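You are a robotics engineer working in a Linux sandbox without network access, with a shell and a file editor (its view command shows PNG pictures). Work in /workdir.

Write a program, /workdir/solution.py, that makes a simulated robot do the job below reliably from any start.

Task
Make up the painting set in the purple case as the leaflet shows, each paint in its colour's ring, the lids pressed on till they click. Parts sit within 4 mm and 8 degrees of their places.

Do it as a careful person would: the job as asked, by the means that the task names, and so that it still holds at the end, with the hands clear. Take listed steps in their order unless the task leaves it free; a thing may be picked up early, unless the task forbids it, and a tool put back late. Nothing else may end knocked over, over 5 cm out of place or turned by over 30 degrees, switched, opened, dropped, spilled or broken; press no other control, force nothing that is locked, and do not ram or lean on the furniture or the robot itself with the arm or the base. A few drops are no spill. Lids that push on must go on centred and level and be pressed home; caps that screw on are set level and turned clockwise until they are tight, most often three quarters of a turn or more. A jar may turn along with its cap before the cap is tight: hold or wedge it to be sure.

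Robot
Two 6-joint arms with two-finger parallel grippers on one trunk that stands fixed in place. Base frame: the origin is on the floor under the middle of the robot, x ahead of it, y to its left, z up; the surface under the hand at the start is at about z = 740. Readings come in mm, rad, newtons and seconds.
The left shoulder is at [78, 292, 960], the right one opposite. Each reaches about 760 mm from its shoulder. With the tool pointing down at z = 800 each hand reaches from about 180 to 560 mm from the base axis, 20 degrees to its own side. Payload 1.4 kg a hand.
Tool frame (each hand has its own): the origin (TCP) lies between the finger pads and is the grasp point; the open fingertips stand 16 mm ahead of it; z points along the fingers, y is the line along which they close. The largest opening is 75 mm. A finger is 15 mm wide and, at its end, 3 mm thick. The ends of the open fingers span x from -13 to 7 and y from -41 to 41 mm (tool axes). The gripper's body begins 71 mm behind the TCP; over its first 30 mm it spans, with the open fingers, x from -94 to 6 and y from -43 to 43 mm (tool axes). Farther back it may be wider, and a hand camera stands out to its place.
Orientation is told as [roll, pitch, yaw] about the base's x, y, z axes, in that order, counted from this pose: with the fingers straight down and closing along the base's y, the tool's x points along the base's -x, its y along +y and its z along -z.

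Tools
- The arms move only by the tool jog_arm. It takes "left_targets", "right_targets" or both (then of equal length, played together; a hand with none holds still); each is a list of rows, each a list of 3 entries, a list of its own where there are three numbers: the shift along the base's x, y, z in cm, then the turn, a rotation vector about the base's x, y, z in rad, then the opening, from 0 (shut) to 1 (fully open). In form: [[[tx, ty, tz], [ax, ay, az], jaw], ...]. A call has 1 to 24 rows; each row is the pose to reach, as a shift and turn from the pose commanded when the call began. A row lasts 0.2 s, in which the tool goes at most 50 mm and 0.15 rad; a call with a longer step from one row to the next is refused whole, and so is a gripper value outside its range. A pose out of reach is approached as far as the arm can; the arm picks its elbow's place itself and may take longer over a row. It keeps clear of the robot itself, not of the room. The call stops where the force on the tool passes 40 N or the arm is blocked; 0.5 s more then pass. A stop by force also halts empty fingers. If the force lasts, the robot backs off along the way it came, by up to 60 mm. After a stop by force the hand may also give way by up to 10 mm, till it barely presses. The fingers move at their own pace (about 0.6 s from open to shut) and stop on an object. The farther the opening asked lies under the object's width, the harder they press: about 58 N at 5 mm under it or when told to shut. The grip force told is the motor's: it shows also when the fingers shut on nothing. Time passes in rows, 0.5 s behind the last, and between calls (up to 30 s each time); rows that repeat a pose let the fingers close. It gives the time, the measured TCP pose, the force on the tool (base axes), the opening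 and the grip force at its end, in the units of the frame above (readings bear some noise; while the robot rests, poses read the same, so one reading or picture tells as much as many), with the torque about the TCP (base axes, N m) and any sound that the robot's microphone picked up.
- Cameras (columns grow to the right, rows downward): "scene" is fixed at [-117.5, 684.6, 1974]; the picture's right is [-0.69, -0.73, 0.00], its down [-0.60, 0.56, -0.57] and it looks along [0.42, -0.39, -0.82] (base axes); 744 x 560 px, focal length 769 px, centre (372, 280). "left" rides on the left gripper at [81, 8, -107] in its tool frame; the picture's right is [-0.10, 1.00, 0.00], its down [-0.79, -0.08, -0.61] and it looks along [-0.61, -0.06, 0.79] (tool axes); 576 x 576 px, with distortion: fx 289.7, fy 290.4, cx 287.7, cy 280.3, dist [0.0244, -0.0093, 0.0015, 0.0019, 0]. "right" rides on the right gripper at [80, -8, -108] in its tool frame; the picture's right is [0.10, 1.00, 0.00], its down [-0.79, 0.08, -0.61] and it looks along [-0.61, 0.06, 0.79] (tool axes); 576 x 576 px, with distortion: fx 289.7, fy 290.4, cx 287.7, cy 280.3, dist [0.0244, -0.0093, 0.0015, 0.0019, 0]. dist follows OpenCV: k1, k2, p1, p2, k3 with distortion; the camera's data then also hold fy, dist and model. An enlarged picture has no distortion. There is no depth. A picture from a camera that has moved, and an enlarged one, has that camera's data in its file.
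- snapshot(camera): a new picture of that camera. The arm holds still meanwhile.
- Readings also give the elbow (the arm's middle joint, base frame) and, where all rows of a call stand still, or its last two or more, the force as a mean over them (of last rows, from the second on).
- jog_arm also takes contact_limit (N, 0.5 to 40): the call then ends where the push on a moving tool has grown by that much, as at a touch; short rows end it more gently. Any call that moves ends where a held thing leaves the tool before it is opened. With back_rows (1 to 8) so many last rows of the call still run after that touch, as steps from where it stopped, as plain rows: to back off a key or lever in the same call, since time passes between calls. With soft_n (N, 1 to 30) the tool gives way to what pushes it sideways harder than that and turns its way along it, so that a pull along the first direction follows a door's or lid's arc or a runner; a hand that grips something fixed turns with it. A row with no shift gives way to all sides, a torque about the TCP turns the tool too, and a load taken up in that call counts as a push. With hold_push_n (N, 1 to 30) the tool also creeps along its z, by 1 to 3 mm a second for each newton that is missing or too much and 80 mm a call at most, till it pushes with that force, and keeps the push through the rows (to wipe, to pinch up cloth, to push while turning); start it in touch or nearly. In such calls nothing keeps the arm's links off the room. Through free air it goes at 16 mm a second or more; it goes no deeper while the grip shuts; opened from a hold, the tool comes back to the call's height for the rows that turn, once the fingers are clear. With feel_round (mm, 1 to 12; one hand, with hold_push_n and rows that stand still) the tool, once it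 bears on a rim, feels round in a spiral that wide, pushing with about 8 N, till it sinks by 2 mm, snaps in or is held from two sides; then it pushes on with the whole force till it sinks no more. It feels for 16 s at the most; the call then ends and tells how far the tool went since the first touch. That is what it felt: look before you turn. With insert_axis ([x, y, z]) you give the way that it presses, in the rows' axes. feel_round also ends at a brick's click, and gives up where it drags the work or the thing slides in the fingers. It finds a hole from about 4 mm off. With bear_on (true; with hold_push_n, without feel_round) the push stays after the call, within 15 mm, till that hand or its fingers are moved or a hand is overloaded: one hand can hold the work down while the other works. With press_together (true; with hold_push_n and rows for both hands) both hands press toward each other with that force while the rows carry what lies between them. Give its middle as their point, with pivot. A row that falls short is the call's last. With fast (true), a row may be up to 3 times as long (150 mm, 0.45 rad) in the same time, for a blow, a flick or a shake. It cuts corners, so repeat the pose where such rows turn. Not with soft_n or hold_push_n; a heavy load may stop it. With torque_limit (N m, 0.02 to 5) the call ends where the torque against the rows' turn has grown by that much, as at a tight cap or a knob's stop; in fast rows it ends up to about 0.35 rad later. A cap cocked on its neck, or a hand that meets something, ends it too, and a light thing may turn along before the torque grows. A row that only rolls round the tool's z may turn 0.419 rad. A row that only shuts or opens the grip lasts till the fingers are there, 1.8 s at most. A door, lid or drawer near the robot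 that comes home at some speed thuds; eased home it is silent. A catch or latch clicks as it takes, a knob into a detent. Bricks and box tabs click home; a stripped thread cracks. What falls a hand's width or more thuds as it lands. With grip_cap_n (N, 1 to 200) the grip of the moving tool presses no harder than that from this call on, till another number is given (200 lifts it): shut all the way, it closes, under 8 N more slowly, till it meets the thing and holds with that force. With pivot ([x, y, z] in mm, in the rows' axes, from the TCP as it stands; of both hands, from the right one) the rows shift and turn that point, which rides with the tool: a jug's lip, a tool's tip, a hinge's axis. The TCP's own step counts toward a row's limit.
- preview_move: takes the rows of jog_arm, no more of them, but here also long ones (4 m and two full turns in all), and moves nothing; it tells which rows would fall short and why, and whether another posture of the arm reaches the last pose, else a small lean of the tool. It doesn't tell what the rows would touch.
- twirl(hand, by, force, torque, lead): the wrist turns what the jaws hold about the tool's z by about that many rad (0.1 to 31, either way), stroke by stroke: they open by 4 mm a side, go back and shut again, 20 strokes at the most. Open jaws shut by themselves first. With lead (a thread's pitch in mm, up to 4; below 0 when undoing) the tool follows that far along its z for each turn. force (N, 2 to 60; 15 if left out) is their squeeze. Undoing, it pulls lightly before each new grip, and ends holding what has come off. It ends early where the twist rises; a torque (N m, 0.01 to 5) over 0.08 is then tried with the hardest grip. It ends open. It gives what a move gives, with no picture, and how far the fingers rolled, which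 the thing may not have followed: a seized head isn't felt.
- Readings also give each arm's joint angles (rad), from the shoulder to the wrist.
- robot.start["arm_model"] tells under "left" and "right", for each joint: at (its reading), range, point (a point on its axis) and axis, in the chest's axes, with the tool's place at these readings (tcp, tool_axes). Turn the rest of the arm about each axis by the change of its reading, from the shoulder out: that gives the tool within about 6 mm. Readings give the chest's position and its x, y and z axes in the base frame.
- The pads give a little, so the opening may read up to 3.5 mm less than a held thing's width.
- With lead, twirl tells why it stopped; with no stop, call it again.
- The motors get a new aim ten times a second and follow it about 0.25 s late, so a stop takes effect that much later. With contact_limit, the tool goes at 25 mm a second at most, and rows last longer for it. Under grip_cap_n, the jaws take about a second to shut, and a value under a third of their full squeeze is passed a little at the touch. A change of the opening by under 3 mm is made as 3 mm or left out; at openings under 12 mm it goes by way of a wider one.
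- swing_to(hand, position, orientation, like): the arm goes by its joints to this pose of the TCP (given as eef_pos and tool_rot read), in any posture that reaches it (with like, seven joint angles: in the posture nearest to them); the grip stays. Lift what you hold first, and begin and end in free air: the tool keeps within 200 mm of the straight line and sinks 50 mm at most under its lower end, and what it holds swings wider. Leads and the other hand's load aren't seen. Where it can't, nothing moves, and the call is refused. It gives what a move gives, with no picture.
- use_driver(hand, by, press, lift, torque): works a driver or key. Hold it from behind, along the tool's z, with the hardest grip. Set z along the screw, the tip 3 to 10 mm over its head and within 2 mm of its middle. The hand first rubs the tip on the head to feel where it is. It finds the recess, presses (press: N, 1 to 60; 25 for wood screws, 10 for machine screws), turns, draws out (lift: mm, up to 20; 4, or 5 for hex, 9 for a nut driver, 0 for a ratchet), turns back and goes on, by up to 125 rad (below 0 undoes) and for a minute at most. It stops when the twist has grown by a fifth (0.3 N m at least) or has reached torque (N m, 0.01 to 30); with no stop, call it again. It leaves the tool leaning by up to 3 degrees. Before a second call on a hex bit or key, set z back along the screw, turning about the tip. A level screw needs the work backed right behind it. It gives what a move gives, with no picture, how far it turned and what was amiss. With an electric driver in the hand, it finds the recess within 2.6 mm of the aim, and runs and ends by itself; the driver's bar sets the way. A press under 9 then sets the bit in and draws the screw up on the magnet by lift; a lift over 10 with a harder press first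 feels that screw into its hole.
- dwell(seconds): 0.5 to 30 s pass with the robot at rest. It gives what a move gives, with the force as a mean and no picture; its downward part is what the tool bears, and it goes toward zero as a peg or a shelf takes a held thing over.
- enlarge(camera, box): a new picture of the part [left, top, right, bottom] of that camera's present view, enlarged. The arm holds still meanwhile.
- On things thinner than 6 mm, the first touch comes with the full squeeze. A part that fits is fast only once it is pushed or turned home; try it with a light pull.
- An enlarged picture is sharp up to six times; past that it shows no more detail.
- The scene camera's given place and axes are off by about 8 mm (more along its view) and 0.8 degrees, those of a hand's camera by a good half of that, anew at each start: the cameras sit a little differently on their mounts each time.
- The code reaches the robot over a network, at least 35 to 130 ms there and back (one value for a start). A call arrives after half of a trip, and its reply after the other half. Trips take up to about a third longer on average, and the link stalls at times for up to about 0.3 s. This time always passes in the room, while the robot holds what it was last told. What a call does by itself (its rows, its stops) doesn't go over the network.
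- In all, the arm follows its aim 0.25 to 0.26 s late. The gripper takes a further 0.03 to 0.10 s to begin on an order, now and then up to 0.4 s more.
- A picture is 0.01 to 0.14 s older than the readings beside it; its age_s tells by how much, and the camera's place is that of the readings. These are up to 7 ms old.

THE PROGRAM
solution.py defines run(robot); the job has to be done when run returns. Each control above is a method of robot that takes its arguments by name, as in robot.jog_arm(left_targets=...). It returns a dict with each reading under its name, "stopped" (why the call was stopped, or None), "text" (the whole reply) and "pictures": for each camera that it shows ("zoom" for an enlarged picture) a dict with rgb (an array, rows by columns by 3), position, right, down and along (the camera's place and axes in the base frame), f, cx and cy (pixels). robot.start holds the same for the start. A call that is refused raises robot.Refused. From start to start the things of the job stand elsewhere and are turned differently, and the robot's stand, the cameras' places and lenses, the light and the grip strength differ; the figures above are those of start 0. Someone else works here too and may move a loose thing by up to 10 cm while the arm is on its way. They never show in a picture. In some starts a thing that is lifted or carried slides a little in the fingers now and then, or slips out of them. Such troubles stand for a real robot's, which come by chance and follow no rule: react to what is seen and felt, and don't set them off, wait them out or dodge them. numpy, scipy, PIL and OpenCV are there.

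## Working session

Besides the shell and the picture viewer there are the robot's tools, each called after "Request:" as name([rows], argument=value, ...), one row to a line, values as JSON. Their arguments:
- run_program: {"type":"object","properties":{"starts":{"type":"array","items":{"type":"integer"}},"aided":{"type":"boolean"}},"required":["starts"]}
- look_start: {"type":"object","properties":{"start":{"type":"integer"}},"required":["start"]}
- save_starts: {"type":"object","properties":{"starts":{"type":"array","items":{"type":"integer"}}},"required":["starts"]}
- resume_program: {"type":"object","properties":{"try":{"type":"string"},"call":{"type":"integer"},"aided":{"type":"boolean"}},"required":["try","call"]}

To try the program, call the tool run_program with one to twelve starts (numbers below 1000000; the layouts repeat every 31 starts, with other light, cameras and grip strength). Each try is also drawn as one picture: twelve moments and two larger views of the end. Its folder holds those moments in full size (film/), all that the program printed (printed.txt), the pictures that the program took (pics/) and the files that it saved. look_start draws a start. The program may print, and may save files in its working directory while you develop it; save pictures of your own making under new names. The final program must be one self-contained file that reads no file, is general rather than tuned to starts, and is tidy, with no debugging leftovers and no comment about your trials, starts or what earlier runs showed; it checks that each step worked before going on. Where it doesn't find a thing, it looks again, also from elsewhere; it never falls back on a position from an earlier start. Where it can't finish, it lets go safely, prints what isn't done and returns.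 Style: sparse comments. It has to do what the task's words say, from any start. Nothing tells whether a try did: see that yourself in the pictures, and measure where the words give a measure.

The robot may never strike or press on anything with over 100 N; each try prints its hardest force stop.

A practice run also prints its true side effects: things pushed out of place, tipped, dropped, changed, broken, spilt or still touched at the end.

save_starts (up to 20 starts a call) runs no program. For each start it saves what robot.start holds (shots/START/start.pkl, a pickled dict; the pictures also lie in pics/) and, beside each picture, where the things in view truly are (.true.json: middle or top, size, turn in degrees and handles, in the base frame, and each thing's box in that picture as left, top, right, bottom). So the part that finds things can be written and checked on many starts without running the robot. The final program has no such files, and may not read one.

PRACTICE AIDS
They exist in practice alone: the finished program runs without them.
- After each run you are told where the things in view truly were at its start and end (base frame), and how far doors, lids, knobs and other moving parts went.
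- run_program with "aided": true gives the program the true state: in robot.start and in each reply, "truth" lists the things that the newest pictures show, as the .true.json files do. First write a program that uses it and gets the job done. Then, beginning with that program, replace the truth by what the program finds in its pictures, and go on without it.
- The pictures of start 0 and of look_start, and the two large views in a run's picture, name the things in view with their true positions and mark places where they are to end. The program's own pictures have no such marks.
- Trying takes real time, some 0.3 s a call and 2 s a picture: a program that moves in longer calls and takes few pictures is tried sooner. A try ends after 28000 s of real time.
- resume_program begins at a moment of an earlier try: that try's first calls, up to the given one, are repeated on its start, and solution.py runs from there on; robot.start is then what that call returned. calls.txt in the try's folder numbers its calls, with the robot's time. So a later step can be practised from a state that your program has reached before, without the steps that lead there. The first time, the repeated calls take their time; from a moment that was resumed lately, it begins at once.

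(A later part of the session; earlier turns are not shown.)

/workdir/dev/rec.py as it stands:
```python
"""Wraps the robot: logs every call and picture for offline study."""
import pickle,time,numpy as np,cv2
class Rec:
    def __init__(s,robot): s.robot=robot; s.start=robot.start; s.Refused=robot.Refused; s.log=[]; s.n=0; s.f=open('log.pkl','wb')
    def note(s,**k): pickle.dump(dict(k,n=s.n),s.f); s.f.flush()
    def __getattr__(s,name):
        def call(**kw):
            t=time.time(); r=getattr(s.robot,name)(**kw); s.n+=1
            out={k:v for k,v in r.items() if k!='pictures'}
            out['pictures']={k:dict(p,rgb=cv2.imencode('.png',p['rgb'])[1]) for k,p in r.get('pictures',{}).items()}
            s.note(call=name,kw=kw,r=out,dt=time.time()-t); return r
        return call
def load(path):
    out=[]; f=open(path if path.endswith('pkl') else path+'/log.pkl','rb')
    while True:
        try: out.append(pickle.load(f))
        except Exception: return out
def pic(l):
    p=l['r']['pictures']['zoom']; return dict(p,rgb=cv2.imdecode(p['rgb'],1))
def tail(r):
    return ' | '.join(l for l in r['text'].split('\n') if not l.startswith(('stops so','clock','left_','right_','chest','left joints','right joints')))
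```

```bash
cd /workdir && cat src/55_world.py src/57_plan.py
```

```text
COUNTS = {"lid": len(PAINTS), "brush": len(SLOTS)}
LID_ON, BRUSH_REST = FLOOR + 20.5, 12.0


def home(model, place):
    """Where a part ends, in the case's frame."""
    return flat(*{**FIGURES, **PAINTS, **SLOTS}[place], 0, LID_ON if model.name == "lid" else FLOOR)


class Part:
    """`pose` is None while it is not known where the part lies; `near` is where it was last."""

    def __init__(self, model):
        self.model, self.pose, self.place, self.near = model, None, None, None
        self.setbacks, self.tried = 0, []

    def lose(self):
        if self.pose is not None:
            self.near, self.pose, self.place = self.xy, None, None

    @property
    def xy(self):
        return self.pose[:2, 3]

    @property
    def range(self):
        return min(norm(self.xy - root(hand)[:2]) for hand in SIDE)

    def wariness(self, T):
        """A cost for tool poses that are turned like those which have failed on this part."""
        return sum(3 * np.exp(10 * ((T[:, :3, :3] * R).sum((1, 2)) - 3)) for R in self.tried)


def level(T):
    return flat(*T[:2, 3], yaw_of(T), T[2, 3])


def rectangle(x0, x1, y0, y1):
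    return np.array([[x0, y0, 0], [x1, y0, 0], [x1, y1, 0], [x0, y1, 0]], float)


def disc(radius):
    n = int(radius)
    return (norm(vec(*np.mgrid[-n:n + 1, -n:n + 1])) <= radius).astype(np.uint8)


class World:
    """The table as seen so far: its bare places, the leaflet, the brushes' rest and the parts."""
    LOW, HIGH, CELL = np.array([0.0, -800.0]), np.array([1100.0, 900.0]), 2.0

    def __init__(self, cal):
        self.cal, self.rests, self.leaflet = cal, [], None
        self.kit = [Part(model) for name, model in MODELS.items() for _ in range(COUNTS.get(name, 1))]
        self.grid = vec(*np.meshgrid(*[np.arange(a, b, self.CELL) for a, b in zip(self.LOW, self.HIGH)]))
        self.seen, self.green, self.pale, self.dark = np.zeros((4,) + self.grid.shape[:2], bool)
        self.mat = np.zeros(self.grid.shape[:2], np.float32)

    @property
    def parts(self):
        return [p for p in self.kit if p.pose is not None]

    def cell(self, P):
        return (P[..., :2] - self.LOW) / self.CELL

    def on_case(self, P, margin=0.0):
        case = self.cal.case()
        return (abs((P[..., :2] - case[:2, 3]) @ case[:2, :2]) < [160 + margin, 104 + margin]).all(-1)

    def behind_leaflet(self, P):
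        if self.leaflet is None:
            return np.full(P.shape[:-1], -1.0)
        Q = (P[..., :2] - self.leaflet[:2, 3]) @ self.leaflet[:2, :2]
        return np.where(abs(Q[..., 1]) < 225, Q[..., 0], -1.0)

    def chart(self, view, cam):
        logs, shown, P = view.plan_view(cam, TABLE, self.LOW, self.HIGH, self.CELL)
        shown &= norm(P[..., :2] - cam[:2, 3]) < 2.2 * (cam[2, 3] - TABLE)
        light, plain = logs.mean(-1) - view.light, abs(greenness(logs) - 0.02) < 0.065
        self.seen |= shown
        self.green |= shown & table_green(logs)
        self.pale |= shown & plain & (light > -0.7)
        self.dark |= shown & plain & (light < -0.8)
        dark = cv2.morphologyEx((self.dark & ~self.green).astype(np.float32), cv2.MORPH_OPEN, disc(5))
        self.mat = 3 * cv2.morphologyEx(dark, cv2.MORPH_CLOSE, disc(20))

    def unseen(self, xy):
        """How many cells round a spot have not shown in any picture."""
        return (~self.seen & (norm(self.grid - xy) < 150)).sum()

    def find_leaflet(self):
        """Its foot is the long border between the table and paper behind the case."""
        side = (self.pale & ~self.green).astype(np.float32)[::2, ::2] - self.green[::2, ::2]
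        P = self.grid[::2, ::2]
        d = P - self.cal.case()[:2, 3]
        allowed = (d[..., 0] > 120) & (d[..., 0] < 420) & (abs(d[..., 1]) < 160)
        best = 0.45
        for yaw in np.arange(-14, 15, 2) * DEG:
            Q = vec(*np.meshgrid(np.arange(-80, 81, 4), np.arange(-216, 217, 4))) @ rz(yaw)[:2, :2]
            template = (np.sign(Q[..., 0]) * (abs(Q) < [18, 205]).all(-1)).astype(np.float32)
            score = cv2.filter2D(side, -1, template / abs(template).sum()) * allowed
            if score.max() > best:
                best, self.leaflet = score.max(), flat(*P.reshape(-1, 2)[score.argmax()], yaw)

    def grounds(self, model, xy):
        """The heights at which the foot of a part may lie here, the likeliest first."""
        if self.on_case(xy):
            under = [(p.model, self.pose_of(p)) for p in self.parts if p.place]
            return [TABLE + FOAM] + [T[2, 3] + m.height for m, T in under if norm(T[:2, 3] - xy) < 22]
        z = TABLE + float(sample(self.mat, self.cell(xy)[None, None])[0, 0])
        return [TABLE + BRUSH_REST, z] if model.name == "brush" else [z]

    def ground(self, model, T):
        return min(self.grounds(model, T[:2, 3]), key=lambda z: abs(z - T[2, 3]))

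    def heights(self, without=None):
        """How high things stand over the table, cell by cell."""
        H = np.maximum(self.mat, (1.8 * self.behind_leaflet(self.grid)).clip(0, 320).astype(np.float32))

        def draw(T, P, height):
            cv2.fillPoly(H, [np.round(self.cell(apply(T, P)) * 8).astype(np.int32)], float(height), shift=3)

        for T in self.rests:
            draw(T, rectangle(-22, 22, -45, 51), 5)
            draw(T, rectangle(-22, 22, -40, -26), 14)
            draw(T, rectangle(-22, 22, 28, 42), 14)
        case = self.cal.case()
        draw(case, rectangle(-160, 160, -104, 104), RIM)
        draw(case, rectangle(-153, 153, -97, 97), FOAM)
        for slot in SLOTS:
            draw(case, lifted(CASE.holes[slot], 0), FLOOR)
        for part in sorted(self.parts, key=lambda p: self.pose_of(p)[2, 3] + p.model.height):
            if part is not without:
                T = self.pose_of(part)
                draw(T, lifted(part.model.rim, 0), T[2, 3] - TABLE + part.model.height + 1)
        return H

    def pose_of(self, part):
        return self.cal.case() @ home(part.model, part.place) if part.place else part.pose

    def clearance(self, H, P):
        """The least height of each set of points over the map H."""
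        i = self.cell(P).round().astype(int)
        under = H[i[..., 1].clip(0, H.shape[0] - 1), i[..., 0].clip(0, H.shape[1] - 1)]
        return (P[..., 2] - TABLE - under).min(-1)

    def bare_spots(self, H, radius):
        bare = cv2.morphologyEx(self.green.astype(np.uint8), cv2.MORPH_CLOSE, disc(16)) & (H == 0)
        room = cv2.distanceTransform(bare.astype(np.uint8), cv2.DIST_L2, 5)[::5, ::5] * self.CELL
        P = self.grid[::5, ::5]
        room[(P[..., 0] > 660) | (abs(P[..., 1]) > 600)] = 0
        spots = []
        while room.max() > radius:
            spots.append(P.reshape(-1, 2)[np.minimum(room, radius + 35).argmax()])
            room[norm(P - spots[-1]) < 45] = 0
        return np.reshape(spots, (-1, 2))

    def loose(self, name=None):
        return [p for p in self.parts if not p.place and name in (None, p.model.name)]

    def lost(self, name=None):
        return [p for p in self.kit if p.pose is None and name in (None, p.model.name)]

    def places(self, name):
        """The places that are ready for such a part."""
        taken = [p.place for p in self.kit if p.model.name == name]
        pots = [p.place for p in self.kit if p.place and p.model.name in PAINTS]
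        return [p for p in {"brush": SLOTS, "lid": pots}.get(name, [name]) if p not in taken]

    def absorb(self, fit):
        """Takes a sighting as the known part nearest to it, or as one that was missing."""
        T, name = level(fit.pose), fit.model.name
        here = [p for p in self.loose() if norm(p.xy - T[:2, 3]) < (30 if p.model is fit.model else 20)]
        same = [p for p in here if p.model is fit.model] + self.lost(name)
        if name not in COUNTS and fit.share > 0.7:
            same += self.loose(name)
        if not same:
            return None
        for part in here:
            part.lose()
        same[0].pose = T
        return same[0]


HEADINGS = np.arange(36) * 10 * DEG
TILTS = np.array([0, 10, 19, 27, 34, 40, 45, 49, 52, 55, 58, 60, -14, -26, -36]) * DEG
PAD = resample(np.array([[5.7, 16.3], [-6.5, 16.3], [-46, -27.5], [5.7, -27.5]]), 0.5)
STOPOVER, STRETCHED = 9.0, 8.0
RELEASE = 8.0


def pad_span(tilt, height):
    """From the TCP: the pad's lowest level, and how far back and ahead it reaches within `height` above that."""
    Q = np.insert(PAD, 1, 0, axis=1) @ attitude(0, tilt).T
    low = Q[:, 2].min()
    x = Q[Q[:, 2] <= low + height, 0]
    return low, x.min(), x.max()


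def pinch(P, N, back, ahead):
    """For pads from x = back to ahead closing along y: the middle, the width and how askew the contacts push."""
    inside = (P[:, 0] > back) & (P[:, 0] < ahead)
    if inside.sum() < 8:
        return 0.0, 0.0, np.pi
    P, N = P[inside], N[inside]
    touch = [s * P[:, 1] > (s * P[:, 1]).max() - 0.35 for s in (1, -1)]
    width, (a, b) = np.ptp(P[:, 1]), [P[t, 0] for t in touch]
    skew = np.arctan2(max(a.min() - b.max(), b.min() - a.max(), 0), width)
    slope = max(np.arcsin(max(N[t, 0].min(), -N[t, 0].max(), 0)) for t in touch)
    return (P[:, 1].max() + P[:, 1].min()) / 2, width, max(skew, 0.7 * slope)


class Grasps:
    """The ways to hold a part, as arrays; `pose` is the tool in the part's frame."""

    def __init__(self, model):
        rows = list(self.of_brush() if model.name == "brush" else self.of_upright(model))
        self.pose, self.heading, self.tilt, self.width, self.opening, self.cost = map(np.array, zip(*rows))
        if model.name == "brush":
            self.twins = pose((0, 0, 5)) @ pose(R=ry(np.arange(-6, 7) * 12 * DEG)) @ pose((0, 0, -5))
        else:
            n = model.symmetry or len(HEADINGS)
            self.twins = flat(0, 0, np.arange(n) * 2 * np.pi / n, 0)

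    @staticmethod
    def of_brush():
        for i in (9, 27):
            for j, tilt in enumerate(TILTS[:8]):
                low, back, ahead = pad_span(tilt, 4)
                for lean in np.arange(-4, 5) * 12 * DEG:
                    G = pose((0, 0, 5), rz(HEADINGS[i]) @ rx(lean)) @ pose((-(back + ahead) / 2, 0, -3.5 - low),
                                                                          attitude(0, tilt))
                    yield G, i, j, 10.0, 24.0, (lean / 0.5) ** 2

    @staticmethod
    def of_upright(model):
        rim, foot = resample(model.rim, 0.5), 3.0 if model.name == "lid" else 12.0 if model.name in PAINTS else 7.0
        for j, tilt in enumerate(TILTS):
            low, back, ahead = pad_span(tilt, min(model.height - 1.5 - foot, 9))
            _, far_back, far_ahead = pad_span(tilt, model.height + 2 - foot)
            half = min((ahead - back) / 2, 11)
            middle = back + half
            for i, heading in enumerate(HEADINGS):
                P, N = rim @ rz(heading)[:2, :2], outward(rim) @ rz(heading)[:2, :2]
                options = []
                for shift in (0, 3, -3, 6, -6) if model.symmetry else (0,):
                    pinches = [pinch(P, N, shift + e - half, shift + e + half) for e in (0, -1.5, 1.5)]
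                    askew = np.mean([p[2] for p in pinches])
                    options.append(((askew / (13 * DEG)) ** 2 + (shift / 6) ** 2, shift, *pinches[0][:2]))
                cost, shift, y, width = min(options)
                x = shift - middle
                swept = P[(P[:, 0] > x + far_back - 3) & (P[:, 0] < x + far_ahead + 3), 1]
                if cost < 4:
                    yield (pose(R=rz(heading)) @ pose((x, y, foot - low), attitude(0, tilt)), i, j, width,
                           min(2 * abs(swept - y).max() + 14, 75), cost + 2 * (tilt < 0))


class Move:
    """One pick and place: `grasp` is the tool in the part's frame; `goal` is a pose in the case or on the table."""

    def __init__(self, hand, grasps, i, goal, place, cost):
        self.hand, self.index, self.goal, self.place, self.cost = hand, i, goal, place, cost
        self.grasp, self.width, self.opening = grasps.pose[i], grasps.width[i], grasps.opening[i]


class Drag:
    """Shut fingertips, GAP mm over a part's top at `grasp` in its frame, bear on it and draw it along by `pull`."""
    GAP, STROKE, FORCE = 4.0, 13.0, 3.0
    index, opening, place = None, 0.0, None

    def __init__(self, hand, grasp, pull, cost):
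        self.hand, self.grasp, self.pull, self.cost = hand, grasp, pull, cost


class Planner:
    def __init__(self, world):
        self.world, self.cal = world, world.cal
        self.grasps = {}

    def points(self, hand, T, opening, margin=0.0):
        P, side = hand_points(self.cal.mount(hand))
        spread = (np.asarray(opening)[..., None] * side / 2)[..., None] * T[..., None, :3, 1]
        return apply(T, P) + spread - margin * (side == 0)[:, None] * UP

    def maps(self, part):
        H = self.world.heights(part)
        return H, cv2.dilate(H, disc(1.5)), cv2.dilate(H, disc(4))

    def strain(self, hand, T, opening, maps, margin=2.0):
        """The cost of standing at tool poses: infinite out of reach or in collision.

        All but the fingers keep `margin` mm over things."""
        shape, T = T.shape[:-2], T.reshape(-1, 4, 4)
        opening, cost = np.broadcast_to(opening, shape).ravel(), np.full(len(T), np.inf)
        q, spare = inverse(hand, inv(self.cal.base(hand)) @ T)
        i = np.flatnonzero((spare > 0.5) & (q > LOW - 0.15).all(1) & (q < HIGH + 0.15).all(1))
        q, spare[i] = self.cal.joints(hand, T[i])
        both = np.array([q, self.cal.joints(hand, raised(T[i], 50))[0]])
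        room = np.delete(np.minimum(both - LOW, HIGH - both), 2, axis=2).min((0, 2), initial=9)
        ok = (room > 0.03) & (spare[i] > 0.5) & (q[:, 2] < 2.6) & (crowding(forward(hand, q)) == 0)
        i, room = i[ok], room[ok]
        for k in range(0, len(i), 2000):
            some = i[k:k + 2000]
            P = self.points(hand, T[some], opening[some], margin)
            tight, wide = [self.world.clearance(H, P) for H in maps[1:]]
            cost[some] = np.where(tight < 0, np.inf, 2.0 * (wide < 0) + (2 - tight).clip(0))
        tilt = np.arccos((-T[i, 2, 2]).clip(-1, 1))
        cost[i] += (tilt / 0.75) ** 4 + 4 * (1 - room / 0.25).clip(0) ** 2 + 6 * (1 - spare[i] / 20).clip(0) ** 3
        return cost.reshape(shape)

    def plan(self, part, places, busy=None, before=None):
        """The first move of the cheapest way into one of the places, by way of the table where need be."""
        model, case, maps = part.model, self.cal.case(), self.maps(part)
        if model.name not in self.grasps:
            self.grasps[model.name] = Grasps(model)
        g = self.grasps[model.name]
        goals = np.concatenate([home(model, place) @ g.twins for place in places])
        around = [H + min(part.pose[2, 3] - self.world.ground(model, part.pose), 0) for H in maps]
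        take, leave, target = {}, {}, {}
        for hand in SIDE:
            T = part.pose @ g.pose
            take[hand] = self.strain(hand, T, g.opening, around) + g.cost + 1.0 * (hand != busy) + part.wariness(T)
            if before:
                take[hand] += 8 * ((np.arange(len(T)) != before.index) | (hand != before.hand))
            kinds = np.flatnonzero((g.heading == 0) | bool(model.symmetry))
            T = raised(case @ goals, short_of_home(model))[:, None] @ g.pose[kinds]
            cost = 2 * self.strain(hand, T, g.width[kinds] + (2 if model.name == "brush" else RELEASE), maps, 4)
            cost += len(part.tried) * (TILTS[g.tilt[kinds]] / 0.5) ** 2
            leave[hand], target[hand] = np.full(len(g.pose), np.inf), np.zeros((len(g.pose), 2), int)
            if model.symmetry:
                leave[hand][kinds], target[hand][kinds, 0] = cost.min(0), cost.argmin(0)
            else:
                for n, k in enumerate(kinds):
                    alike = g.tilt == g.tilt[k]
                    leave[hand][alike], target[hand][alike, 0] = cost[:, n].min(), cost[:, n].argmin()
                    target[hand][alike, 1] = g.heading[alike]
        moves = []
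        for hand in SIDE:
            i = (take[hand] + leave[hand]).argmin()
            k, back = target[hand][i]
            moves.append(Move(hand, g, i, goals[k] @ flat(0, 0, -HEADINGS[back], 0), places[k // len(g.twins)],
                              take[hand][i] + leave[hand][i]))
        if min(m.cost for m in moves) > STOPOVER:
            moves += self.by_table(model, g, maps, take, leave)
        best, easiest = min(moves, key=lambda m: m.cost), min(cost.min() for cost in take.values())
        if model.name != "brush" and easiest > STRETCHED and (part.range > 620 or np.isinf(best.cost)):
            drag = min((self.drag(hand, part, around) for hand in SIDE), key=lambda m: m.cost + 2 * (m.hand != busy))
            best = drag if drag.cost < easiest + 3 else best
        return best if np.isfinite(best.cost) else None

    def by_table(self, model, g, maps, take, leave):
        spots = self.world.bare_spots(maps[0], model.radius + 12)
        if not len(spots):
            return []
        turned = (np.arange(len(HEADINGS))[:, None] + g.heading) % len(HEADINGS)
        costs = {}
        for hand in SIDE:
            table = np.full((len(spots), len(HEADINGS), len(TILTS)), np.inf, np.float32)
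            for j in set(g.tilt):
                alike = np.flatnonzero(g.tilt == j)
                i = alike[g.cost[alike].argmin()]
                T = flat(spots[:, :1], spots[:, 1:], HEADINGS - HEADINGS[g.heading[i]]) @ g.pose[i]
                table[:, :, j] = self.strain(hand, T, g.opening[alike].max(), maps)
            costs[hand] = table[:, turned, g.tilt]
        to_go = dict(leave)
        for _ in range(3):
            onward = np.min([(costs[h] + to_go[h] + g.cost).min(2) for h in SIDE], 0) + STOPOVER
            via = {h: (costs[h] + onward[..., None]).reshape(-1, len(g.pose)) for h in SIDE}
            to_go = {h: np.minimum(leave[h], via[h].min(0)) for h in SIDE}
        moves = []
        for hand in SIDE:
            total = take[hand] + via[hand].min(0)
            i = total.argmin()
            spot, k = divmod(via[hand][:, i].argmin(), len(HEADINGS))
            moves.append(Move(hand, g, i, flat(*spots[spot], HEADINGS[k]), None, total[i]))
        return moves

    def refuge(self, hand, part, held):
        """The easiest pose on the table in which to set the held part down."""
        maps = self.maps(part)
        spots = self.world.bare_spots(maps[0], part.model.radius + 12)
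        goals = np.r_[part.pose[None], flat(spots[:, :1], spots[:, 1:], HEADINGS).reshape(-1, 4, 4)]
        cost = self.strain(hand, goals @ inv(held), RELEASE + 2 * abs(held[1, 3]) + 2 * part.model.radius, maps)
        return goals[np.argmin(cost + norm(goals[:, :2, 3] - part.xy) / 100)]

    def drag(self, hand, part, maps):
        """The best way to draw a part toward an arm, if possible by its far edge. The hand lies on its side."""
        model, inward = part.model, unit((root(hand) - part.pose[:3, 3]) * [1, 1, 0])
        azimuth, slants = np.arctan2(-inward[1], -inward[0]), np.arange(45, 73, 3) * DEG
        R = np.concatenate([attitude(azimuth + s * np.pi / 2, 0, -s * slants) for s in (1, -1)])
        tips = R[:, :, 2] * 16.3 - R[:, :, 1] * np.sign(R[:, 2:, 1]) * 2.7
        rim, best = lifted(model.rim, 0) @ part.pose[:3, :3].T, Drag(hand, None, None, np.inf)
        for angle, (beyond, doubt) in itertools.product(np.array([0, 25, -25, 50, -50]) * DEG, ((5, 0), (2, 2), (-6, 7))):
            pull = rz(angle) @ inward
            path = pose(np.linspace(0, 3 * Drag.STROKE, 5)[:, None] * pull)
            if self.world.clearance(maps[0], apply(path, part.pose[:3, 3] + 1.15 * rim + 1.5 * UP)).min() < 0:
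                continue
            edge = (rim[abs(rim @ np.cross(UP, pull)) < 5] @ -pull).max()
            T = pose(part.pose[:3, 3] + UP * model.height - (edge + beyond) * pull - tips, R)
            cost = self.strain(hand, path[:, None] @ T, 0.0, maps, 4).max(0) + doubt + (angle / 0.5) ** 2 + part.wariness(T)
            if cost.min() < best.cost:
                best = Drag(hand, inv(part.pose) @ raised(T[cost.argmin()], Drag.GAP), pull, cost.min())
        return best


def short_of_home(model):
    """How far above its end a part is let go, so that the fingers stay off the case."""
    return 3.0 if model.name in FIGURES or model.name == "brush" else 0.0
```

```bash
cd /workdir && cat src/60_sight.py src/40_arm.py; ls runs | tail -15
```

```text
def body_points(model):
    return np.r_[lifted(model.rim[::2], 0), lifted(model.rim[::2], model.height)]


def in_frame(T, mm, deg):
    """A prior whose spreads are given along the axes of T."""
    M = np.kron(np.eye(2), T[:3, :3])
    return M @ stiffness(mm, deg) @ M.T


class Sight:
    """Keeps the calibration and the world up to date from pictures."""

    def __init__(self, rig, world):
        self.rig, self.cal, self.world = rig, rig.cal, world

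    def mask(self, view, cam, bodies):
        """Hides (model, pose) pairs in a copy of the view."""
        view = copy.copy(view)
        view.hidden = view.hidden.copy()
        for model, T in bodies:
            P = apply(T, body_points(model))
            depth = (P - cam[:3, 3]) @ cam[:3, 2]
            if depth.min() > 10:
                view.hide(view.project(cam, P), 1.0 * view.f / depth.mean())
        return view

    def before(self, view, cam, part, T):
        """Hides what stands between the camera and a part at T."""
        view = copy.copy(view)
        view.hidden = view.hidden.copy()
        limit = (T[:3, 3] - cam[:3, 3]) @ cam[:3, 2] - 15
        top = vec(*np.mgrid[-160:160:33j, -104:104:21j], RIM).reshape(-1, 3)
        for P in [apply(self.cal.case(), top)] + [apply(S, body_points(model)) for model, S in self.bodies(part)]:
            depth = (P - cam[:3, 3]) @ cam[:3, 2]
            P = P[(depth > 10) & (depth < limit)]
            if len(P) > 2 and P[:, 2].max() > T[2, 3]:
                view.hide(view.project(cam, P), 8)
        return view

    def bodies(self, without=None):
        return [(p.model, self.world.pose_of(p)) for p in self.world.parts if p is not without]

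    def case_corners(self, margin=25):
        return apply(self.cal.case(), [[x * (160 + margin), y * (104 + margin), FOAM] for x in (-1, 1) for y in (-1, 1)])

    def case(self, view, bodies=(), rough=False):
        """The case's pose as it shows in this view, or None."""
        filled = [p.place for p in self.world.parts if p.place]
        cam = self.cal.camera(view)
        view = self.mask(view, cam, bodies)
        eye = inv(self.cal.case()) @ cam
        if rough:
            eye = align_case_roughly(view, eye, stiffness(20, 4))
        eye, information, good, share = align_case(view, eye, stiffness(10, 3), filled)
        if good < 25 or share < (0.6 if good < 60 else 0.4):
            note("no case", view.name, good, share)  # dev
            return None
        noise = stiffness(0.05, 0.01) if view.name == "scene" else stiffness(0.5, 0.15)
        surprise = self.cal.learn(view.name, lambda x: inv(self.cal.case(x)) @ self.cal.camera(view, x), eye,
                                  information, noise)
        cam = self.cal.camera(view)
        eye = align_case(view, inv(self.cal.case()) @ cam, stiffness(1.0, 0.25), filled, (4, 3), eye)[0]
        note("case", view.name, good, share, surprise)  # dev
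        return cam @ inv(eye)

    def fingers(self, view):
        mount, information = align_fingers(view, self.cal.mount(view.name), (12, 8, 4, 3))
        if information is None:
            return False
        self.cal.learn(view.name, lambda x: self.cal.mount(view.name, x), mount, information, stiffness(0.4, 0.15))
        return True

    def fit_at(self, view, xy, choices, span):
        """The best fit round a spot, at any height that the part may lie at there, or None."""
        model, cam = choices[0][0], self.cal.camera(view)
        prior = FAR_OFF if view.name == "scene" else ASKEW if self.world.on_case(xy, 20) or model.name == "brush" else LYING
        best = None
        for z in self.world.grounds(model, xy):
            fit = best_fit(view, cam, np.r_[xy, z], choices, span, prior)
            if fit and (best is None or fit.share > best.share + 0.1):
                best = fit
        return best

    def closer(self, view, fit):
        """The same thing, told from its likes in an enlarged picture, or None."""
        view = self.rig.look_at(view.name, apply(fit.pose, body_points(fit.model) * [3, 3, 1]))
        choices = [(fit.model, yaw_of(fit.pose))] if fit.model.name == "brush" else UPRIGHTS
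        closer = self.fit_at(view, fit.pose[:2, 3], choices, 16)
        note("closer", fit.model.name, fit.pose[:3, 3], fit.share, closer and (closer.model.name, closer.share))  # dev
        return closer

    def scan(self, view, low, high):
        """Takes in the parts that show on the table between two corners."""
        world = self.world

        def skip(P):
            return world.on_case(P, 6) or world.behind_leaflet(P) > 0

        for fit in detect(view, self.cal.camera(view), low, high, skip, self.fit_at):
            known = any(norm(p.xy - fit.pose[:2, 3]) < 20 for p in world.loose(fit.model.name))
            fit = fit if known or view.name == "scene" else self.closer(view, fit)
            if fit and not skip(fit.pose[:3, 3]):
                world.absorb(fit)
        note("scan", view.name, "lost", [p.model.name for p in world.lost()])  # dev

    def seek(self, view, part, xy):
        """Looks for one part all round a spot, also on the case and among other things."""
        world, model, eye = self.world, part.model, self.cal.camera(view)[:3, 3]
        for place in world.places(model.name) * (model.name != "lid"):
            if self.seated(view, model, place, 0.65):
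                part.pose, part.place = self.cal.case() @ home(model, place), place
                return
        known = [unit(apply(T, UP * m.height) - eye) for m, T in self.bodies() if m is model or m.name not in PAINTS]
        spots = [xy + d for d in itertools.product(np.arange(-150, 151, 50), repeat=2)]
        fits = [self.fit_at(view, spot, turns_of(model), 30) for spot in spots if world.behind_leaflet(spot) < 0]
        fits = [f for f in fits if f and f.model is model]
        for fit in sorted(fits, key=lambda f: -f.share):
            ray = apply(fit.pose, UP * model.height) - eye
            if all(norm(unit(ray) - k) * norm(ray) > 12 for k in known):
                known.append(unit(ray))
                fit = self.closer(view, fit)
                if fit and fit.model is model:
                    part.pose = level(fit.pose)
                    return

    def lying(self, view, part, span=22):
        """The part's pose where it is thought to lie, or None."""
        model, cam = part.model, self.cal.camera(view)
        choices = [(model, yaw_of(part.pose) + a * DEG) for a in ((0, -9, 9) if model.symmetry else (0,))]
        free = self.fit_at(view, part.xy, choices, span)
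        if free is None:
            free = Fit(view.about(cam, part.pose[:3, 3], 70), cam, model, part.pose, LYING, (7, 4, 2.5, 1.5, 1))
            if free.share < 0.7:
                return None
        T = flat(*free.pose[:2, 3], yaw_of(free.pose), self.world.ground(model, free.pose))
        fit = Fit(view.about(cam, T[:3, 3], 70), cam, model, T, stiffness([15, 15, 1.5], [0.5, 0.5, 15]), (1.5, 1, 1),
                  free.pose)
        fit = (fit if fit.share > free.share - 0.2 else free).sharpen(view, cam)
        note("lying", model.name, between(part.pose, fit.pose)[:3], fit.pose[2, 3], fit.share, free.share, fit.shown)  # dev
        show(view, cam, fit)  # dev
        return fit.pose if fit.share > 0.5 else None

    def confirm(self, view, model, T, prior):
        """The pose of a part that is expected at T, or None."""
        cam = self.cal.camera(view)
        fits = [Fit(view, cam, model, T, prior, reaches).sharpen(view, cam) for reaches in ((1,), (3, 2, 1.5, 1))]
        fit = max(fits, key=lambda f: f.crisp + 0.15 * f.share)
        note("confirm", model.name, between(T, fit.pose)[:3], between(T, fit.pose)[3:] / DEG, fit.share, fit.crisp, fit.shown)  # dev
        show(view, cam, fit)  # dev
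        return fit.pose if fit.share + fit.crisp > 0.9 else None

    def in_jaws(self, view, part):
        """The pose of the part between the open fingers, or None."""
        view = self.before(view, self.cal.camera(view), part, part.pose)
        T = self.confirm(view, part.model, part.pose, stiffness([2.5, 2.5, 1], [1, 1, 2]))
        return self.lying(view, part, 12) if T is None else T

    def under_lid(self, view, T, lid):
        """The pose of a lid at T, moved to where its pot shows; `lid` is where the held lid is."""
        pot = raised(T, FLOOR - LID_ON)
        colour = min(PAINTS, key=lambda c: norm(apply(self.cal.case(), [*PAINTS[c], 0])[:2] - T[:2, 3]))
        view = self.mask(view, self.cal.camera(view), [(MODELS["lid"], lid)])
        seen = self.confirm(view, Sunk(MODELS[colour], FOAM - FLOOR + 1), pot, stiffness([1.2, 1.2, 0.7], 0.3))
        return T if seen is None else pose((seen - pot)[:3, 3]) @ T

    def in_hand(self, view, part, held):
        """The part's pose in the tool's frame, looked for about `held`, or None."""
        model, cam = part.model, self.cal.camera(view)
        tool = cam @ inv(self.cal.mount(view.name))
        guess = tool @ held
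        view = self.before(view, cam, part, guess)
        near, straight, wide = [in_frame(tool, *s) for s in (([2, 1, 2], [1, 2.5, 2]), ([8, 1, 8], [0.3, 0.3, 1]),
                                                             ([10, 1.5, 10], [3, 15, 8]))]
        fits = [Fit(view, cam, model, guess, prior, reaches).sharpen(view, cam, near)
                for prior, reaches in ((near, (1,)), (straight, (2.5, 1.5, 1)), (near, (2.5, 1.5, 1, 1)))]
        slid = []
        for x, z, pitch in itertools.product((0, -5, 5), (0, -5, 5, 10), (0, -12, 12)):
            start = nudged(guess, np.r_[tool[:3, :3] @ [x, 0, z], tool[:3, 1] * pitch * DEG])
            slid += [Fit(view, cam, model, start, prior, (4, 2.5, 1.5, 1)) for prior in (wide, straight)[:1 + (x == 0)]]
        for fit in sorted(slid, key=lambda f: -f.share):
            if len(fits) < 8 and all(norm(between(f.pose, fit.pose) * [1, 1, 1, 25, 25, 25]) > 1.2 for f in fits):
                fits.append(fit.sharpen(view, cam, wide))

        def merit(fit):
            x = between(guess, fit.pose)
            return fit.crisp + 0.15 * fit.share - 0.03 * np.log1p(x @ near @ x)

        best = max(fits, key=merit)
        note("in hand", between(guess, best.pose)[:3], between(guess, best.pose)[3:] / DEG, best.share, best.crisp, fits.index(best))  # dev
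        show(view, cam, best)  # dev
        return inv(tool) @ best.pose if best.share + best.crisp > 0.8 else None

    def seated(self, view, model, place, share=0.4):
        """Whether such a part shows in this place."""
        cam, T = self.cal.camera(view), self.cal.case() @ home(model, place)
        shown = model if model.name in COUNTS else Sunk(model, FOAM - FLOOR + 1)
        fit = Fit(view, cam, shown, T, stiffness([1.5, 1.5, 0.7], 2), (2.5, 1.5, 1))
        off = between(T, fit.pose)
        note("seated", model.name, off[:3], off[3:] / DEG, fit.share, fit.shown)  # dev
        show(view, cam, fit)  # dev
        return fit.share > share and norm(off[:3]) < 3.5


LOW = np.array([-2.58, -1.53, 0.27, -1.53, 0.06, -2.05])
HIGH = np.array([3.0, 2.05, 3.05, 1.53, 3.08, 2.05])
TOOL = np.array([44.0, 0.0, 166.3])
PARKED = np.array([-1.75, -0.5, 2.0, 1.5, np.pi / 2, 0.0])
STRAIGHT, FOLD = np.arctan2(60, 245), np.array([0, -0.489, 1, -0.511, 0, 0])
FLEX = np.array([0.0, 0.036, 0.023, 0.64, 1.25, 0.0]) * DEG


def root(hand):
    return np.array([60.0, 300.0 * SIDE[hand], 960.0])


def links(hand, q):
    s = SIDE[hand]
    steps = [pose(root(hand), rz(-s * q[..., 0])), pose((20, 0, 0), ry(q[..., 1])), pose((0, 0, 264), ry(q[..., 2])),
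             pose((-60, 0, 245), ry(q[..., 3])), pose((0, 0, 74), rx(-s * (q[..., 4] - np.pi / 2))),
             pose(R=rz(-s * q[..., 5])) @ pose(TOOL)]
    for i in range(1, 6):
        steps[i] = steps[i - 1] @ steps[i]
    return steps


def forward(hand, q):
    return links(hand, q)[-1]


def inverse(hand, T):
    """Joint angles for tool poses, and by how many mm the stretched arm would overreach them."""
    s, R = SIDE[hand], T[..., :3, :3]
    w = T[..., :3, 3] - R @ TOOL - root(hand)
    azimuth = np.arctan2(w[..., 1], w[..., 0])
    M = rz(-azimuth) @ R
    pitch, side = np.arctan2(M[..., 0, 2], M[..., 2, 2]) % (2 * np.pi), -np.arcsin(M[..., 1, 2].clip(-1, 1))
    N = rx(-side) @ ry(-pitch) @ M
    u, v = norm(w[..., :2]) - 20 - 74 * np.sin(pitch), w[..., 2] - 74 * np.cos(pitch)
    upper, fore = 264.0, np.hypot(60, 245)
    bend = np.arccos(((u * u + v * v - upper ** 2 - fore ** 2) / (2 * upper * fore)).clip(-1, 1))
    q2 = np.arctan2(u, v) - np.arctan2(fore * np.sin(bend), upper + fore * np.cos(bend))
    q3 = bend + STRAIGHT
    q = vec(-s * azimuth, q2, q3, pitch - q2 - q3, np.pi / 2 - s * side, -s * np.arctan2(N[..., 1, 0], N[..., 0, 0]))
    return q, upper + fore - np.hypot(u, v)


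def flex(hand, q):
    """How far the links' weight bends each joint beyond its reading."""
    L = links(hand, q)
    joints = [T[..., :3, 3] for T in L]
    middles = [(A + B) / 2 for A, B in zip(joints[1:4], joints[2:5])]
    middles += [(L[4] @ [0, 0, 20, 1])[..., :3], (L[5] @ [-39, 0, -96, 1])[..., :3]]
    bent = np.zeros(q.shape)
    for j in range(1, 5):
        lever = sum(w * (p - joints[j]) for p, w in zip(middles[j - 1:], (11.8, 9.8, 4.4, 3.9, 5.9)[j - 1:]))
        axis = -SIDE[hand] * L[j][..., :3, 0] if j == 4 else L[j][..., :3, 1]
        bent[..., j] = (np.cross(lever, -UP) * axis).sum(-1) / 1000 * FLEX[j]
    return bent


def crowding(T):
    """By how many mm a read tool pose must go forward for the hand to clear the robot's own body."""
    P = apply(T, [[x, y, -67] for x in (-86, 0) for y in (-55, 55)] + [[80, 0, -108]])
    beyond = (P[..., 2] - [900, 900, 900, 900, 880]).clip(0) + (abs(P[..., 1]) - 500).clip(0)
    return ([176, 176, 176, 176, 200] - 3 * beyond - P[..., 0]).max(-1).clip(0)


def attitude(heading, tilt=0.0, lean=0.0):
    """The tool's axes: facing `heading`, the closing line leaning, the fingers tilted forward about it."""
    return rz(heading) @ rx(lean) @ ry(-tilt) @ DOWN


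def polar(hand, T):
    """A tool pose as radius, azimuth, height, heading off the azimuth, tilt and lean of the closing line."""
    d, R = T[:3, 3] - root(hand), T[:3, :3] @ DOWN
    azimuth, heading = np.arctan2(d[1], d[0]), np.arctan2(-R[0, 1], R[1, 1])
    return np.array([norm(d[:2]), azimuth, T[2, 3], wrap(heading - azimuth), np.arctan2(R[2, 0], R[2, 2]),
                     np.arcsin(R[2, 1])])


def from_polar(hand, c):
    r, azimuth, z, heading, tilt, lean = np.moveaxis(c, -1, 0)
    p = vec(r * np.cos(azimuth) + root(hand)[0], r * np.sin(azimuth) + root(hand)[1], z)
    return pose(p, attitude(azimuth + heading, tilt, lean))


def sweep(hand, A, B, n):
    """Poses from A to B, straight but for keeping off the arm's base; what is level at both ends stays level."""
    c = np.linspace(polar(hand, A), polar(hand, B), n)
    d = np.linspace(A[:2, 3], B[:2, 3], n) - root(hand)[:2]
    c[:, 0], c[:, 1] = np.maximum(norm(d), min(c[0, 0], c[-1, 0], 400)), np.arctan2(d[:, 1], d[:, 0])
    return from_polar(hand, c)


class Calibration:
    """A Kalman filter for the arms' true joint zeros, bases and camera mounts, the scene camera and the case."""
    PART = {"left": slice(0, 17), "right": slice(17, 34), "scene": slice(34, 40), "case": slice(40, 43)}

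    def __init__(self, mounts):
        self.mounts = mounts
        arm = np.r_[np.array([1.8, 0.6, 0.8, 3, 2.5, 2.5]) * DEG, 24, 22, 3, 0.25 * DEG, 0.35 * DEG,
                    [4.5] * 3, [0.4 * DEG] * 3]
        self.cov = np.diag(np.r_[arm, arm, [12.0] * 3, [1.0 * DEG] * 3, 0, 0, 0] ** 2)
        self.x = np.zeros(43)
        self.x[[1, 18]], self.x[[10, 27]] = 0.65 * DEG, -1.0 * DEG

    def of(self, name, x=None):
        return (self.x if x is None else x)[self.PART[name]]

    def base(self, hand, x=None):
        return nudged(pose(root(hand)), np.r_[self.of(hand, x)[6:11], 0]) @ pose(-root(hand))

    def offsets(self, hand, q, x=None):
        return self.of(hand, x)[:6] + flex(hand, q)

    def shortfall(self, hand, q, x=None):
        """The reach, in mm, that the nearly straight arm lacks; it goes with the wrist's offset."""
        return abs(209 * self.of(hand, x)[3] * np.cos(q[..., 0]) + 2.5)

    def tool(self, hand, q, x=None):
        q = q + self.offsets(hand, q, x)
        bend = q[..., 2] - STRAIGHT
        truly = np.sqrt(bend ** 2 + (self.shortfall(hand, q, x) / 129) ** 2 / (bend ** 2 + 0.0155))
        return self.base(hand, x) @ forward(hand, q + (truly - bend)[..., None] * FOLD)

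    def joints(self, hand, T):
        """Joint readings for true tool poses, and how many mm of reach are left there."""
        q, spare = inverse(hand, inv(self.base(hand)) @ T)
        short, truly = self.shortfall(hand, q), q[..., 2] - STRAIGHT
        u = np.maximum(truly ** 2 + 0.0155, short / 64.5)
        bend = np.sqrt(np.maximum((u + np.sqrt((u ** 2 - (short / 64.5) ** 2).clip(0))) / 2 - 0.0155, 0.0144))
        q = q + (bend - truly)[..., None] * FOLD
        return q - self.offsets(hand, q), spare - np.maximum(short - 1, 1)

    def mount(self, hand, x=None):
        return nudged(self.mounts[hand], self.of(hand, x)[11:])

    def camera(self, view, x=None):
        if view.name == "scene":
            return nudged(view.given, self.of("scene", x))
        read = view.given @ inv(self.mounts[view.name])
        return self.tool(view.name, view.q, x) @ inv(forward(view.name, view.q)) @ read @ self.mount(view.name, x)

    def case(self, x=None):
        return flat(*self.of("case", x))

    def loosen_case(self, mm):
        self.cov[40:, 40:] += np.diag([mm, mm, mm / 120]) ** 2

    def learn(self, name, predict, seen, information, noise):
        """Takes in a seen pose; gives how many spreads it lay off the prediction."""
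        cov = np.linalg.inv(information + stiffness(100, 30)) + np.linalg.inv(noise)
        x = self.x
        for _ in range(3):
            T = predict(x)
            J = np.zeros((6, len(x)))
            for i in np.r_[self.PART[name], self.PART["case"]]:
                J[:, i] = between(T, predict(x + 1e-5 * (np.arange(len(x)) == i))) / 1e-5
            off = between(T, seen) + J @ (x - self.x)
            S = J @ self.cov @ J.T + cov
            surprise = np.sqrt(off @ np.linalg.solve(S, off) / 6)
            gain = self.cov @ J.T @ np.linalg.inv(S + cov * max(surprise ** 2 / 4 - 1, 0))
            x = self.x + gain @ off
        self.x, self.cov = x, self.cov - gain @ J @ self.cov
        self.cov = (self.cov + self.cov.T) / 2
        return surprise
023_start16
023_start17
023_start5
024_start0
024_start10
024_start13
024_start16
024_start17
024_start19
024_start23
024_start26
024_start28
024_start4
024_start5
024_start7
```

```bash
cd /workdir/dev && cat nn.sh tr.py cl.py | head -80; python3 tr.py 024_start10 | head -70; python3 cl.py 024_start10 146 162
```

```text
#!/bin/bash
# nn.sh RUN a b : notes between two calls
awk -F'[][]' -v a=$2 -v b=$3 '$2>=a && $2<=b' /workdir/runs/$1/notes.txt | cut -c1-${4:-200}
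"""tr.py RUN: changes in the true state along an aided run"""
import sys; sys.path.insert(0,'/workdir/dev')
from rec import *; import glob
d=glob.glob('/workdir/runs/'+sys.argv[1]+'*')[0]; seen={}
for l in load(d):
    for t in l.get('r',{}).get('truth') or []:
        k=t['name']; v=tuple(t['centre'])+(t['yaw'],)
        if len(sys.argv)>2 and not any(a in k for a in sys.argv[2:]): continue
        if v not in seen.setdefault(k,[]):
            if seen[k]: print(l['n'],k,v,{a:b for a,b in t.items() if a not in('name','centre','yaw','box','size')})
            seen[k].append(v)
"""cl.py RUN a b : the calls"""
import sys; sys.path.insert(0,'/workdir/dev')
from rp import *
R=Run(sys.argv[1])
for n in range(int(sys.argv[2]),int(sys.argv[3])+1):
    if n not in R.L: break
    l=R.L[n]; kw=dict(l['kw']); r=l['r']
    if l['call']=='enlarge': print(n,'enlarge',kw['camera']); continue
    h=kw.get('hand') or ('left' if 'left_targets' in kw else 'right'); rows=kw.pop(h+'_targets',None)
    kw.pop('like',0); kw.pop('orientation',0); kw.pop('hand',0)
    if 'position' in kw: kw['position']=np.round(kw['position'],1).tolist()
    print(n,l['call'][:5],h[0],rows and f"{len(rows)}r {np.array(rows[-1][0])*10} jaw{rows[-1][2]*75:.0f}",kw or '','|',r[h+'_eef_pos'],r[h+'_force'],r[h+'_opening'],f"t{r['clock']}",tail(r)[:110])
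1 chunky paint brush (417.0, 428.0, 757.0, 170.0) {'tilt': 90, 'foot_top_z': [752.0, 762.0]}
1 paint pot lid (474.0, -296.0, 746.0, 64.0) {'tilt': 0, 'foot_top_z': [740.0, 752.0]}
55 chunky plaster star (675.0, 592.0, 749.0, -81.0) {'tilt': 0, 'foot_top_z': [740.0, 758.0]}
57 chunky plaster star (666.0, 581.0, 749.0, -82.0) {'tilt': 0, 'foot_top_z': [740.0, 758.0]}
59 chunky plaster star (658.0, 571.0, 749.0, -82.0) {'tilt': 0, 'foot_top_z': [740.0, 758.0]}
61 chunky plaster star (657.0, 571.0, 749.0, -82.0) {'tilt': 0, 'foot_top_z': [740.0, 758.0]}
68 chunky plaster star (658.0, 570.0, 749.0, -81.0) {'tilt': 0, 'foot_top_z': [740.0, 758.0]}
70 chunky plaster star (622.0, 112.0, 774.0, -173.0) {'tilt': 8, 'foot_top_z': [761.0, 786.0]}
71 chunky plaster star (622.0, 112.0, 773.0, -173.0) {'tilt': 8, 'foot_top_z': [761.0, 786.0]}
74 painting set case (557.0, 107.0, 749.0, -175.0) {'tilt': 0, 'foot_top_z': [740.0, 758.0]}
74 chunky plaster star (624.0, 108.0, 758.0, -174.0) {'tilt': 1, 'foot_top_z': [748.0, 767.0]}
75 painting set case (559.0, 107.0, 749.0, -175.0) {'tilt': 0, 'foot_top_z': [740.0, 758.0]}
75 chunky plaster star (627.0, 111.0, 774.0, -165.0) {'tilt': 10, 'foot_top_z': [762.0, 787.0]}
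77 chunky plaster star (626.0, 111.0, 772.0, -165.0) {'tilt': 10, 'foot_top_z': [759.0, 784.0]}
78 chunky plaster star (625.0, 111.0, 842.0, -165.0) {'tilt': 9, 'foot_top_z': [830.0, 855.0]}
81 chunky plaster star (629.0, 108.0, 776.0, -166.0) {'tilt': 6, 'foot_top_z': [765.0, 787.0]}
84 chunky plaster star (627.0, 108.0, 774.0, -173.0) {'tilt': 8, 'foot_top_z': [762.0, 786.0]}
86 chunky plaster star (627.0, 107.0, 774.0, -173.0) {'tilt': 8, 'foot_top_z': [762.0, 786.0]}
87 chunky plaster star (629.0, 102.0, 765.0, -173.0) {'tilt': 1, 'foot_top_z': [756.0, 774.0]}
88 chunky plaster star (627.0, 105.0, 773.0, -173.0) {'tilt': 7, 'foot_top_z': [761.0, 784.0]}
89 chunky plaster star (627.0, 106.0, 772.0, -173.0) {'tilt': 7, 'foot_top_z': [761.0, 784.0]}
90 chunky plaster star (627.0, 105.0, 772.0, -173.0) {'tilt': 7, 'foot_top_z': [761.0, 784.0]}
91 chunky plaster star (630.0, 97.0, 772.0, -174.0) {'tilt': 7, 'foot_top_z': [760.0, 784.0]}
94 chunky plaster star (646.0, 93.0, 769.0, -174.0) {'tilt': 2, 'foot_top_z': [759.0, 779.0]}
95 chunky plaster star (636.0, 91.0, 765.0, -159.0) {'tilt': 0, 'foot_top_z': [756.0, 774.0]}
108 chunky plaster daisy (432.0, 613.0, 749.0, 33.0) {'tilt': 0, 'foot_top_z': [740.0, 758.0]}
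119 chunky plaster daisy (433.0, 614.0, 749.0, 34.0) {'tilt': 0, 'foot_top_z': [740.0, 758.0]}
121 chunky plaster daisy (484.0, 144.0, 783.0, 170.0) {'tilt': 7, 'foot_top_z': [771.0, 796.0]}
122 chunky plaster daisy (492.0, 97.0, 776.0, -175.0) {'tilt': 8, 'foot_top_z': [763.0, 788.0]}
125 chunky plaster daisy (492.0, 97.0, 757.0, -174.0) {'tilt': 0, 'foot_top_z': [748.0, 766.0]}
126 chunky plaster daisy (491.0, 97.0, 757.0, -174.0) {'tilt': 0, 'foot_top_z': [748.0, 766.0]}
133 chunky plaster paw (367.0, 570.0, 749.0, -18.0) {'tilt': 0, 'foot_top_z': [740.0, 759.0]}
135 chunky plaster paw (457.0, 351.0, 787.0, -105.0) {'tilt': 4, 'foot_top_z': [776.0, 798.0]}
136 chunky plaster paw (486.0, 163.0, 777.0, -176.0) {'tilt': 7, 'foot_top_z': [764.0, 790.0]}
137 chunky plaster paw (486.0, 164.0, 776.0, -176.0) {'tilt': 7, 'foot_top_z': [763.0, 789.0]}
139 chunky plaster paw (486.0, 163.0, 776.0, -176.0) {'tilt': 7, 'foot_top_z': [763.0, 789.0]}
140 chunky plaster paw (485.0, 159.0, 761.0, -176.0) {'tilt': 1, 'foot_top_z': [751.0, 771.0]}
141 chunky plaster paw (485.0, 160.0, 757.0, -176.0) {'tilt': 0, 'foot_top_z': [748.0, 766.0]}
148 chunky plaster heart (328.0, 305.0, 749.0, -162.0) {'tilt': 0, 'foot_top_z': [740.0, 758.0]}
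150 chunky plaster heart (302.0, 316.0, 749.0, -159.0) {'tilt': 0, 'foot_top_z': [740.0, 758.0]}
155 chunky plaster heart (304.0, 315.0, 751.0, -158.0) {'tilt': 6, 'foot_top_z': [739.0, 764.0]}
156 chunky plaster heart (105.0, 371.0, 9.0, 167.0) {'tilt': 0, 'foot_top_z': [0.0, 18.0]}
221 chunky plaster star (635.0, 90.0, 765.0, -158.0) {'tilt': 0, 'foot_top_z': [756.0, 774.0]}
223 chunky plaster star (631.0, 106.0, 774.0, -173.0) {'tilt': 6, 'foot_top_z': [762.0, 786.0]}
226 chunky plaster star (635.0, 105.0, 765.0, -175.0) {'tilt': 2, 'foot_top_z': [755.0, 775.0]}
227 chunky plaster star (630.0, 107.0, 774.0, -174.0) {'tilt': 7, 'foot_top_z': [762.0, 786.0]}
230 chunky plaster star (629.0, 102.0, 765.0, -176.0) {'tilt': 2, 'foot_top_z': [755.0, 775.0]}
231 chunky plaster star (630.0, 105.0, 776.0, -176.0) {'tilt': 7, 'foot_top_z': [763.0, 788.0]}
233 chunky plaster star (630.0, 105.0, 775.0, -176.0) {'tilt': 7, 'foot_top_z': [763.0, 788.0]}
234 chunky plaster star (637.0, 103.0, 765.0, -174.0) {'tilt': 3, 'foot_top_z': [755.0, 776.0]}
235 chunky plaster star (633.0, 104.0, 773.0, -174.0) {'tilt': 9, 'foot_top_z': [759.0, 786.0]}
238 chunky plaster star (638.0, 102.0, 765.0, -174.0) {'tilt': 1, 'foot_top_z': [756.0, 775.0]}
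239 chunky plaster star (632.0, 103.0, 773.0, -174.0) {'tilt': 8, 'foot_top_z': [761.0, 786.0]}
242 chunky plaster star (637.0, 99.0, 765.0, -174.0) {'tilt': 3, 'foot_top_z': [755.0, 776.0]}
243 chunky plaster star (634.0, 104.0, 774.0, -173.0) {'tilt': 9, 'foot_top_z': [761.0, 788.0]}
246 chunky plaster star (637.0, 101.0, 765.0, -173.0) {'tilt': 1, 'foot_top_z': [756.0, 775.0]}
247 chunky plaster star (635.0, 102.0, 797.0, -173.0) {'tilt': 1, 'foot_top_z': [787.0, 806.0]}
248 chunky plaster star (617.0, 251.0, 765.0, 176.0) {'tilt': 2, 'foot_top_z': [755.0, 775.0]}
250 chunky plaster star (620.0, 249.0, 749.0, 176.0) {'tilt': 2, 'foot_top_z': [740.0, 759.0]}
267 chunky plaster butterfly (561.0, 106.0, 775.0, -174.0) {'tilt': 7, 'foot_top_z': [762.0, 788.0]}
268 chunky plaster butterfly (560.0, 106.0, 774.0, -174.0) {'tilt': 7, 'foot_top_z': [761.0, 787.0]}
270 chunky plaster butterfly (561.0, 105.0, 758.0, -175.0) {'tilt': 1, 'foot_top_z': [748.0, 768.0]}
271 chunky plaster butterfly (561.0, 105.0, 757.0, -175.0) {'tilt': 0, 'foot_top_z': [748.0, 767.0]}
280 chunky plaster star (626.0, 245.0, 749.0, 152.0) {'tilt': 1, 'foot_top_z': [740.0, 758.0]}
290 chunky plaster frog (342.0, 111.0, 749.0, -99.0) {'tilt': 0, 'foot_top_z': [740.0, 758.0]}
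292 chunky plaster frog (622.0, 173.0, 774.0, -175.0) {'tilt': 6, 'foot_top_z': [761.0, 786.0]}
295 painting set case (558.0, 107.0, 749.0, -175.0) {'tilt': 0, 'foot_top_z': [740.0, 758.0]}
295 chunky plaster frog (621.0, 172.0, 758.0, -175.0) {'tilt': 2, 'foot_top_z': [748.0, 768.0]}
295 chunky plaster paw (485.0, 159.0, 757.0, -176.0) {'tilt': 0, 'foot_top_z': [748.0, 766.0]}
296 chunky plaster frog (621.0, 172.0, 757.0, -175.0) {'tilt': 0, 'foot_top_z': [748.0, 766.0]}
146 jog_a l 13r [ -0.6   0.4 -43.8] jaw69  | [324.0, 305.6, 757.5] [1.8, -0.4, 0.2] 68.8 t297.2 
147 enlarge left
148 jog_a l 2r [0.2 1.  1.3] jaw0 {'grip_cap_n': 25.0} | [323.7, 305.7, 757.2] [0.7, -0.5, -0.1] 53.4 t299.2 
149 enlarge left
150 jog_a l 20r [ 225.6 -130.9   19.9] jaw0  | [343.8, 295.3, 801.9] [-0.8, 1.1, 1.3] 37.8 t301.5 stopped in row 5 (left hand): the held thing left the tool; the commanded pose is now the measured one
151 swing l None {'position': [343.8, 295.3, 801.9]} | [343.7, 295.3, 801.8] [-1.0, -0.5, 0.7] 21.8 t302.3 
152 jog_a l 6r [ 0.3  0.2 40.3] jaw0  | [342.9, 295.6, 838.9] [-0.6, -0.3, -1.4] 0.0 t304.1 
153 jog_a l 9r [-21.8  10.9 -67.1] jaw0  | [323.8, 307.6, 776.3] [0.1, 0.3, 2.7] 0.0 t306.6 
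154 enlarge left
155 jog_a l 10r [  0.2  -0.7 -22.3] jaw0  | [326.9, 306.0, 769.5] [-5.6, 0.0, 21.0] 0.0 t309.9 
156 jog_a l 6r [ 4.9  0.5 57.2] jaw8  | [324.8, 305.2, 808.7] [-4.3, 0.2, -1.2] 8.0 t311.9 heard: thud
157 jog_a l 6r [-10.7  -1.2 117.8] jaw75  | [315.8, 304.5, 926.8] [-3.6, 0.6, -2.9] 74.6 t313.9 
158 swing l None {'position': [37.9, 421.9, 1024.8]} | [38.8, 420.6, 1024.6] [2.2, -2.4, -2.1] 74.6 t315.8 
159 enlarge scene
160 enlarge scene
161 swing l None {'position': [316.7, 305.0, 927.8]} | [319.1, 309.4, 930.9] [-0.6, 0.4, 1.2] 74.6 t318.8 
162 jog_a l 7r [-33.4   1.5  -4.9] jaw75  | [284.8, 307.4, 923.2] [2.6, 1.1, 0.2] 74.6 t320.8 Traceback (most recent call last):
  File "/workdir/dev/tr.py", line 10, in <module>
    if seen[k]: print(l['n'],k,v,{a:b for a,b in t.items() if a not in('name','centre','yaw','box','size')})
                ~~~~~^^^^^^^^^^^^^^^^^^^^^^^^^^^^^^^^^^^^^^^^^^^^^^^^^^^^^^^^^^^^^^^^^^^^^^^^^^^^^^^^^^^^^^^
BrokenPipeError: [Errno 32] Broken pipe
```

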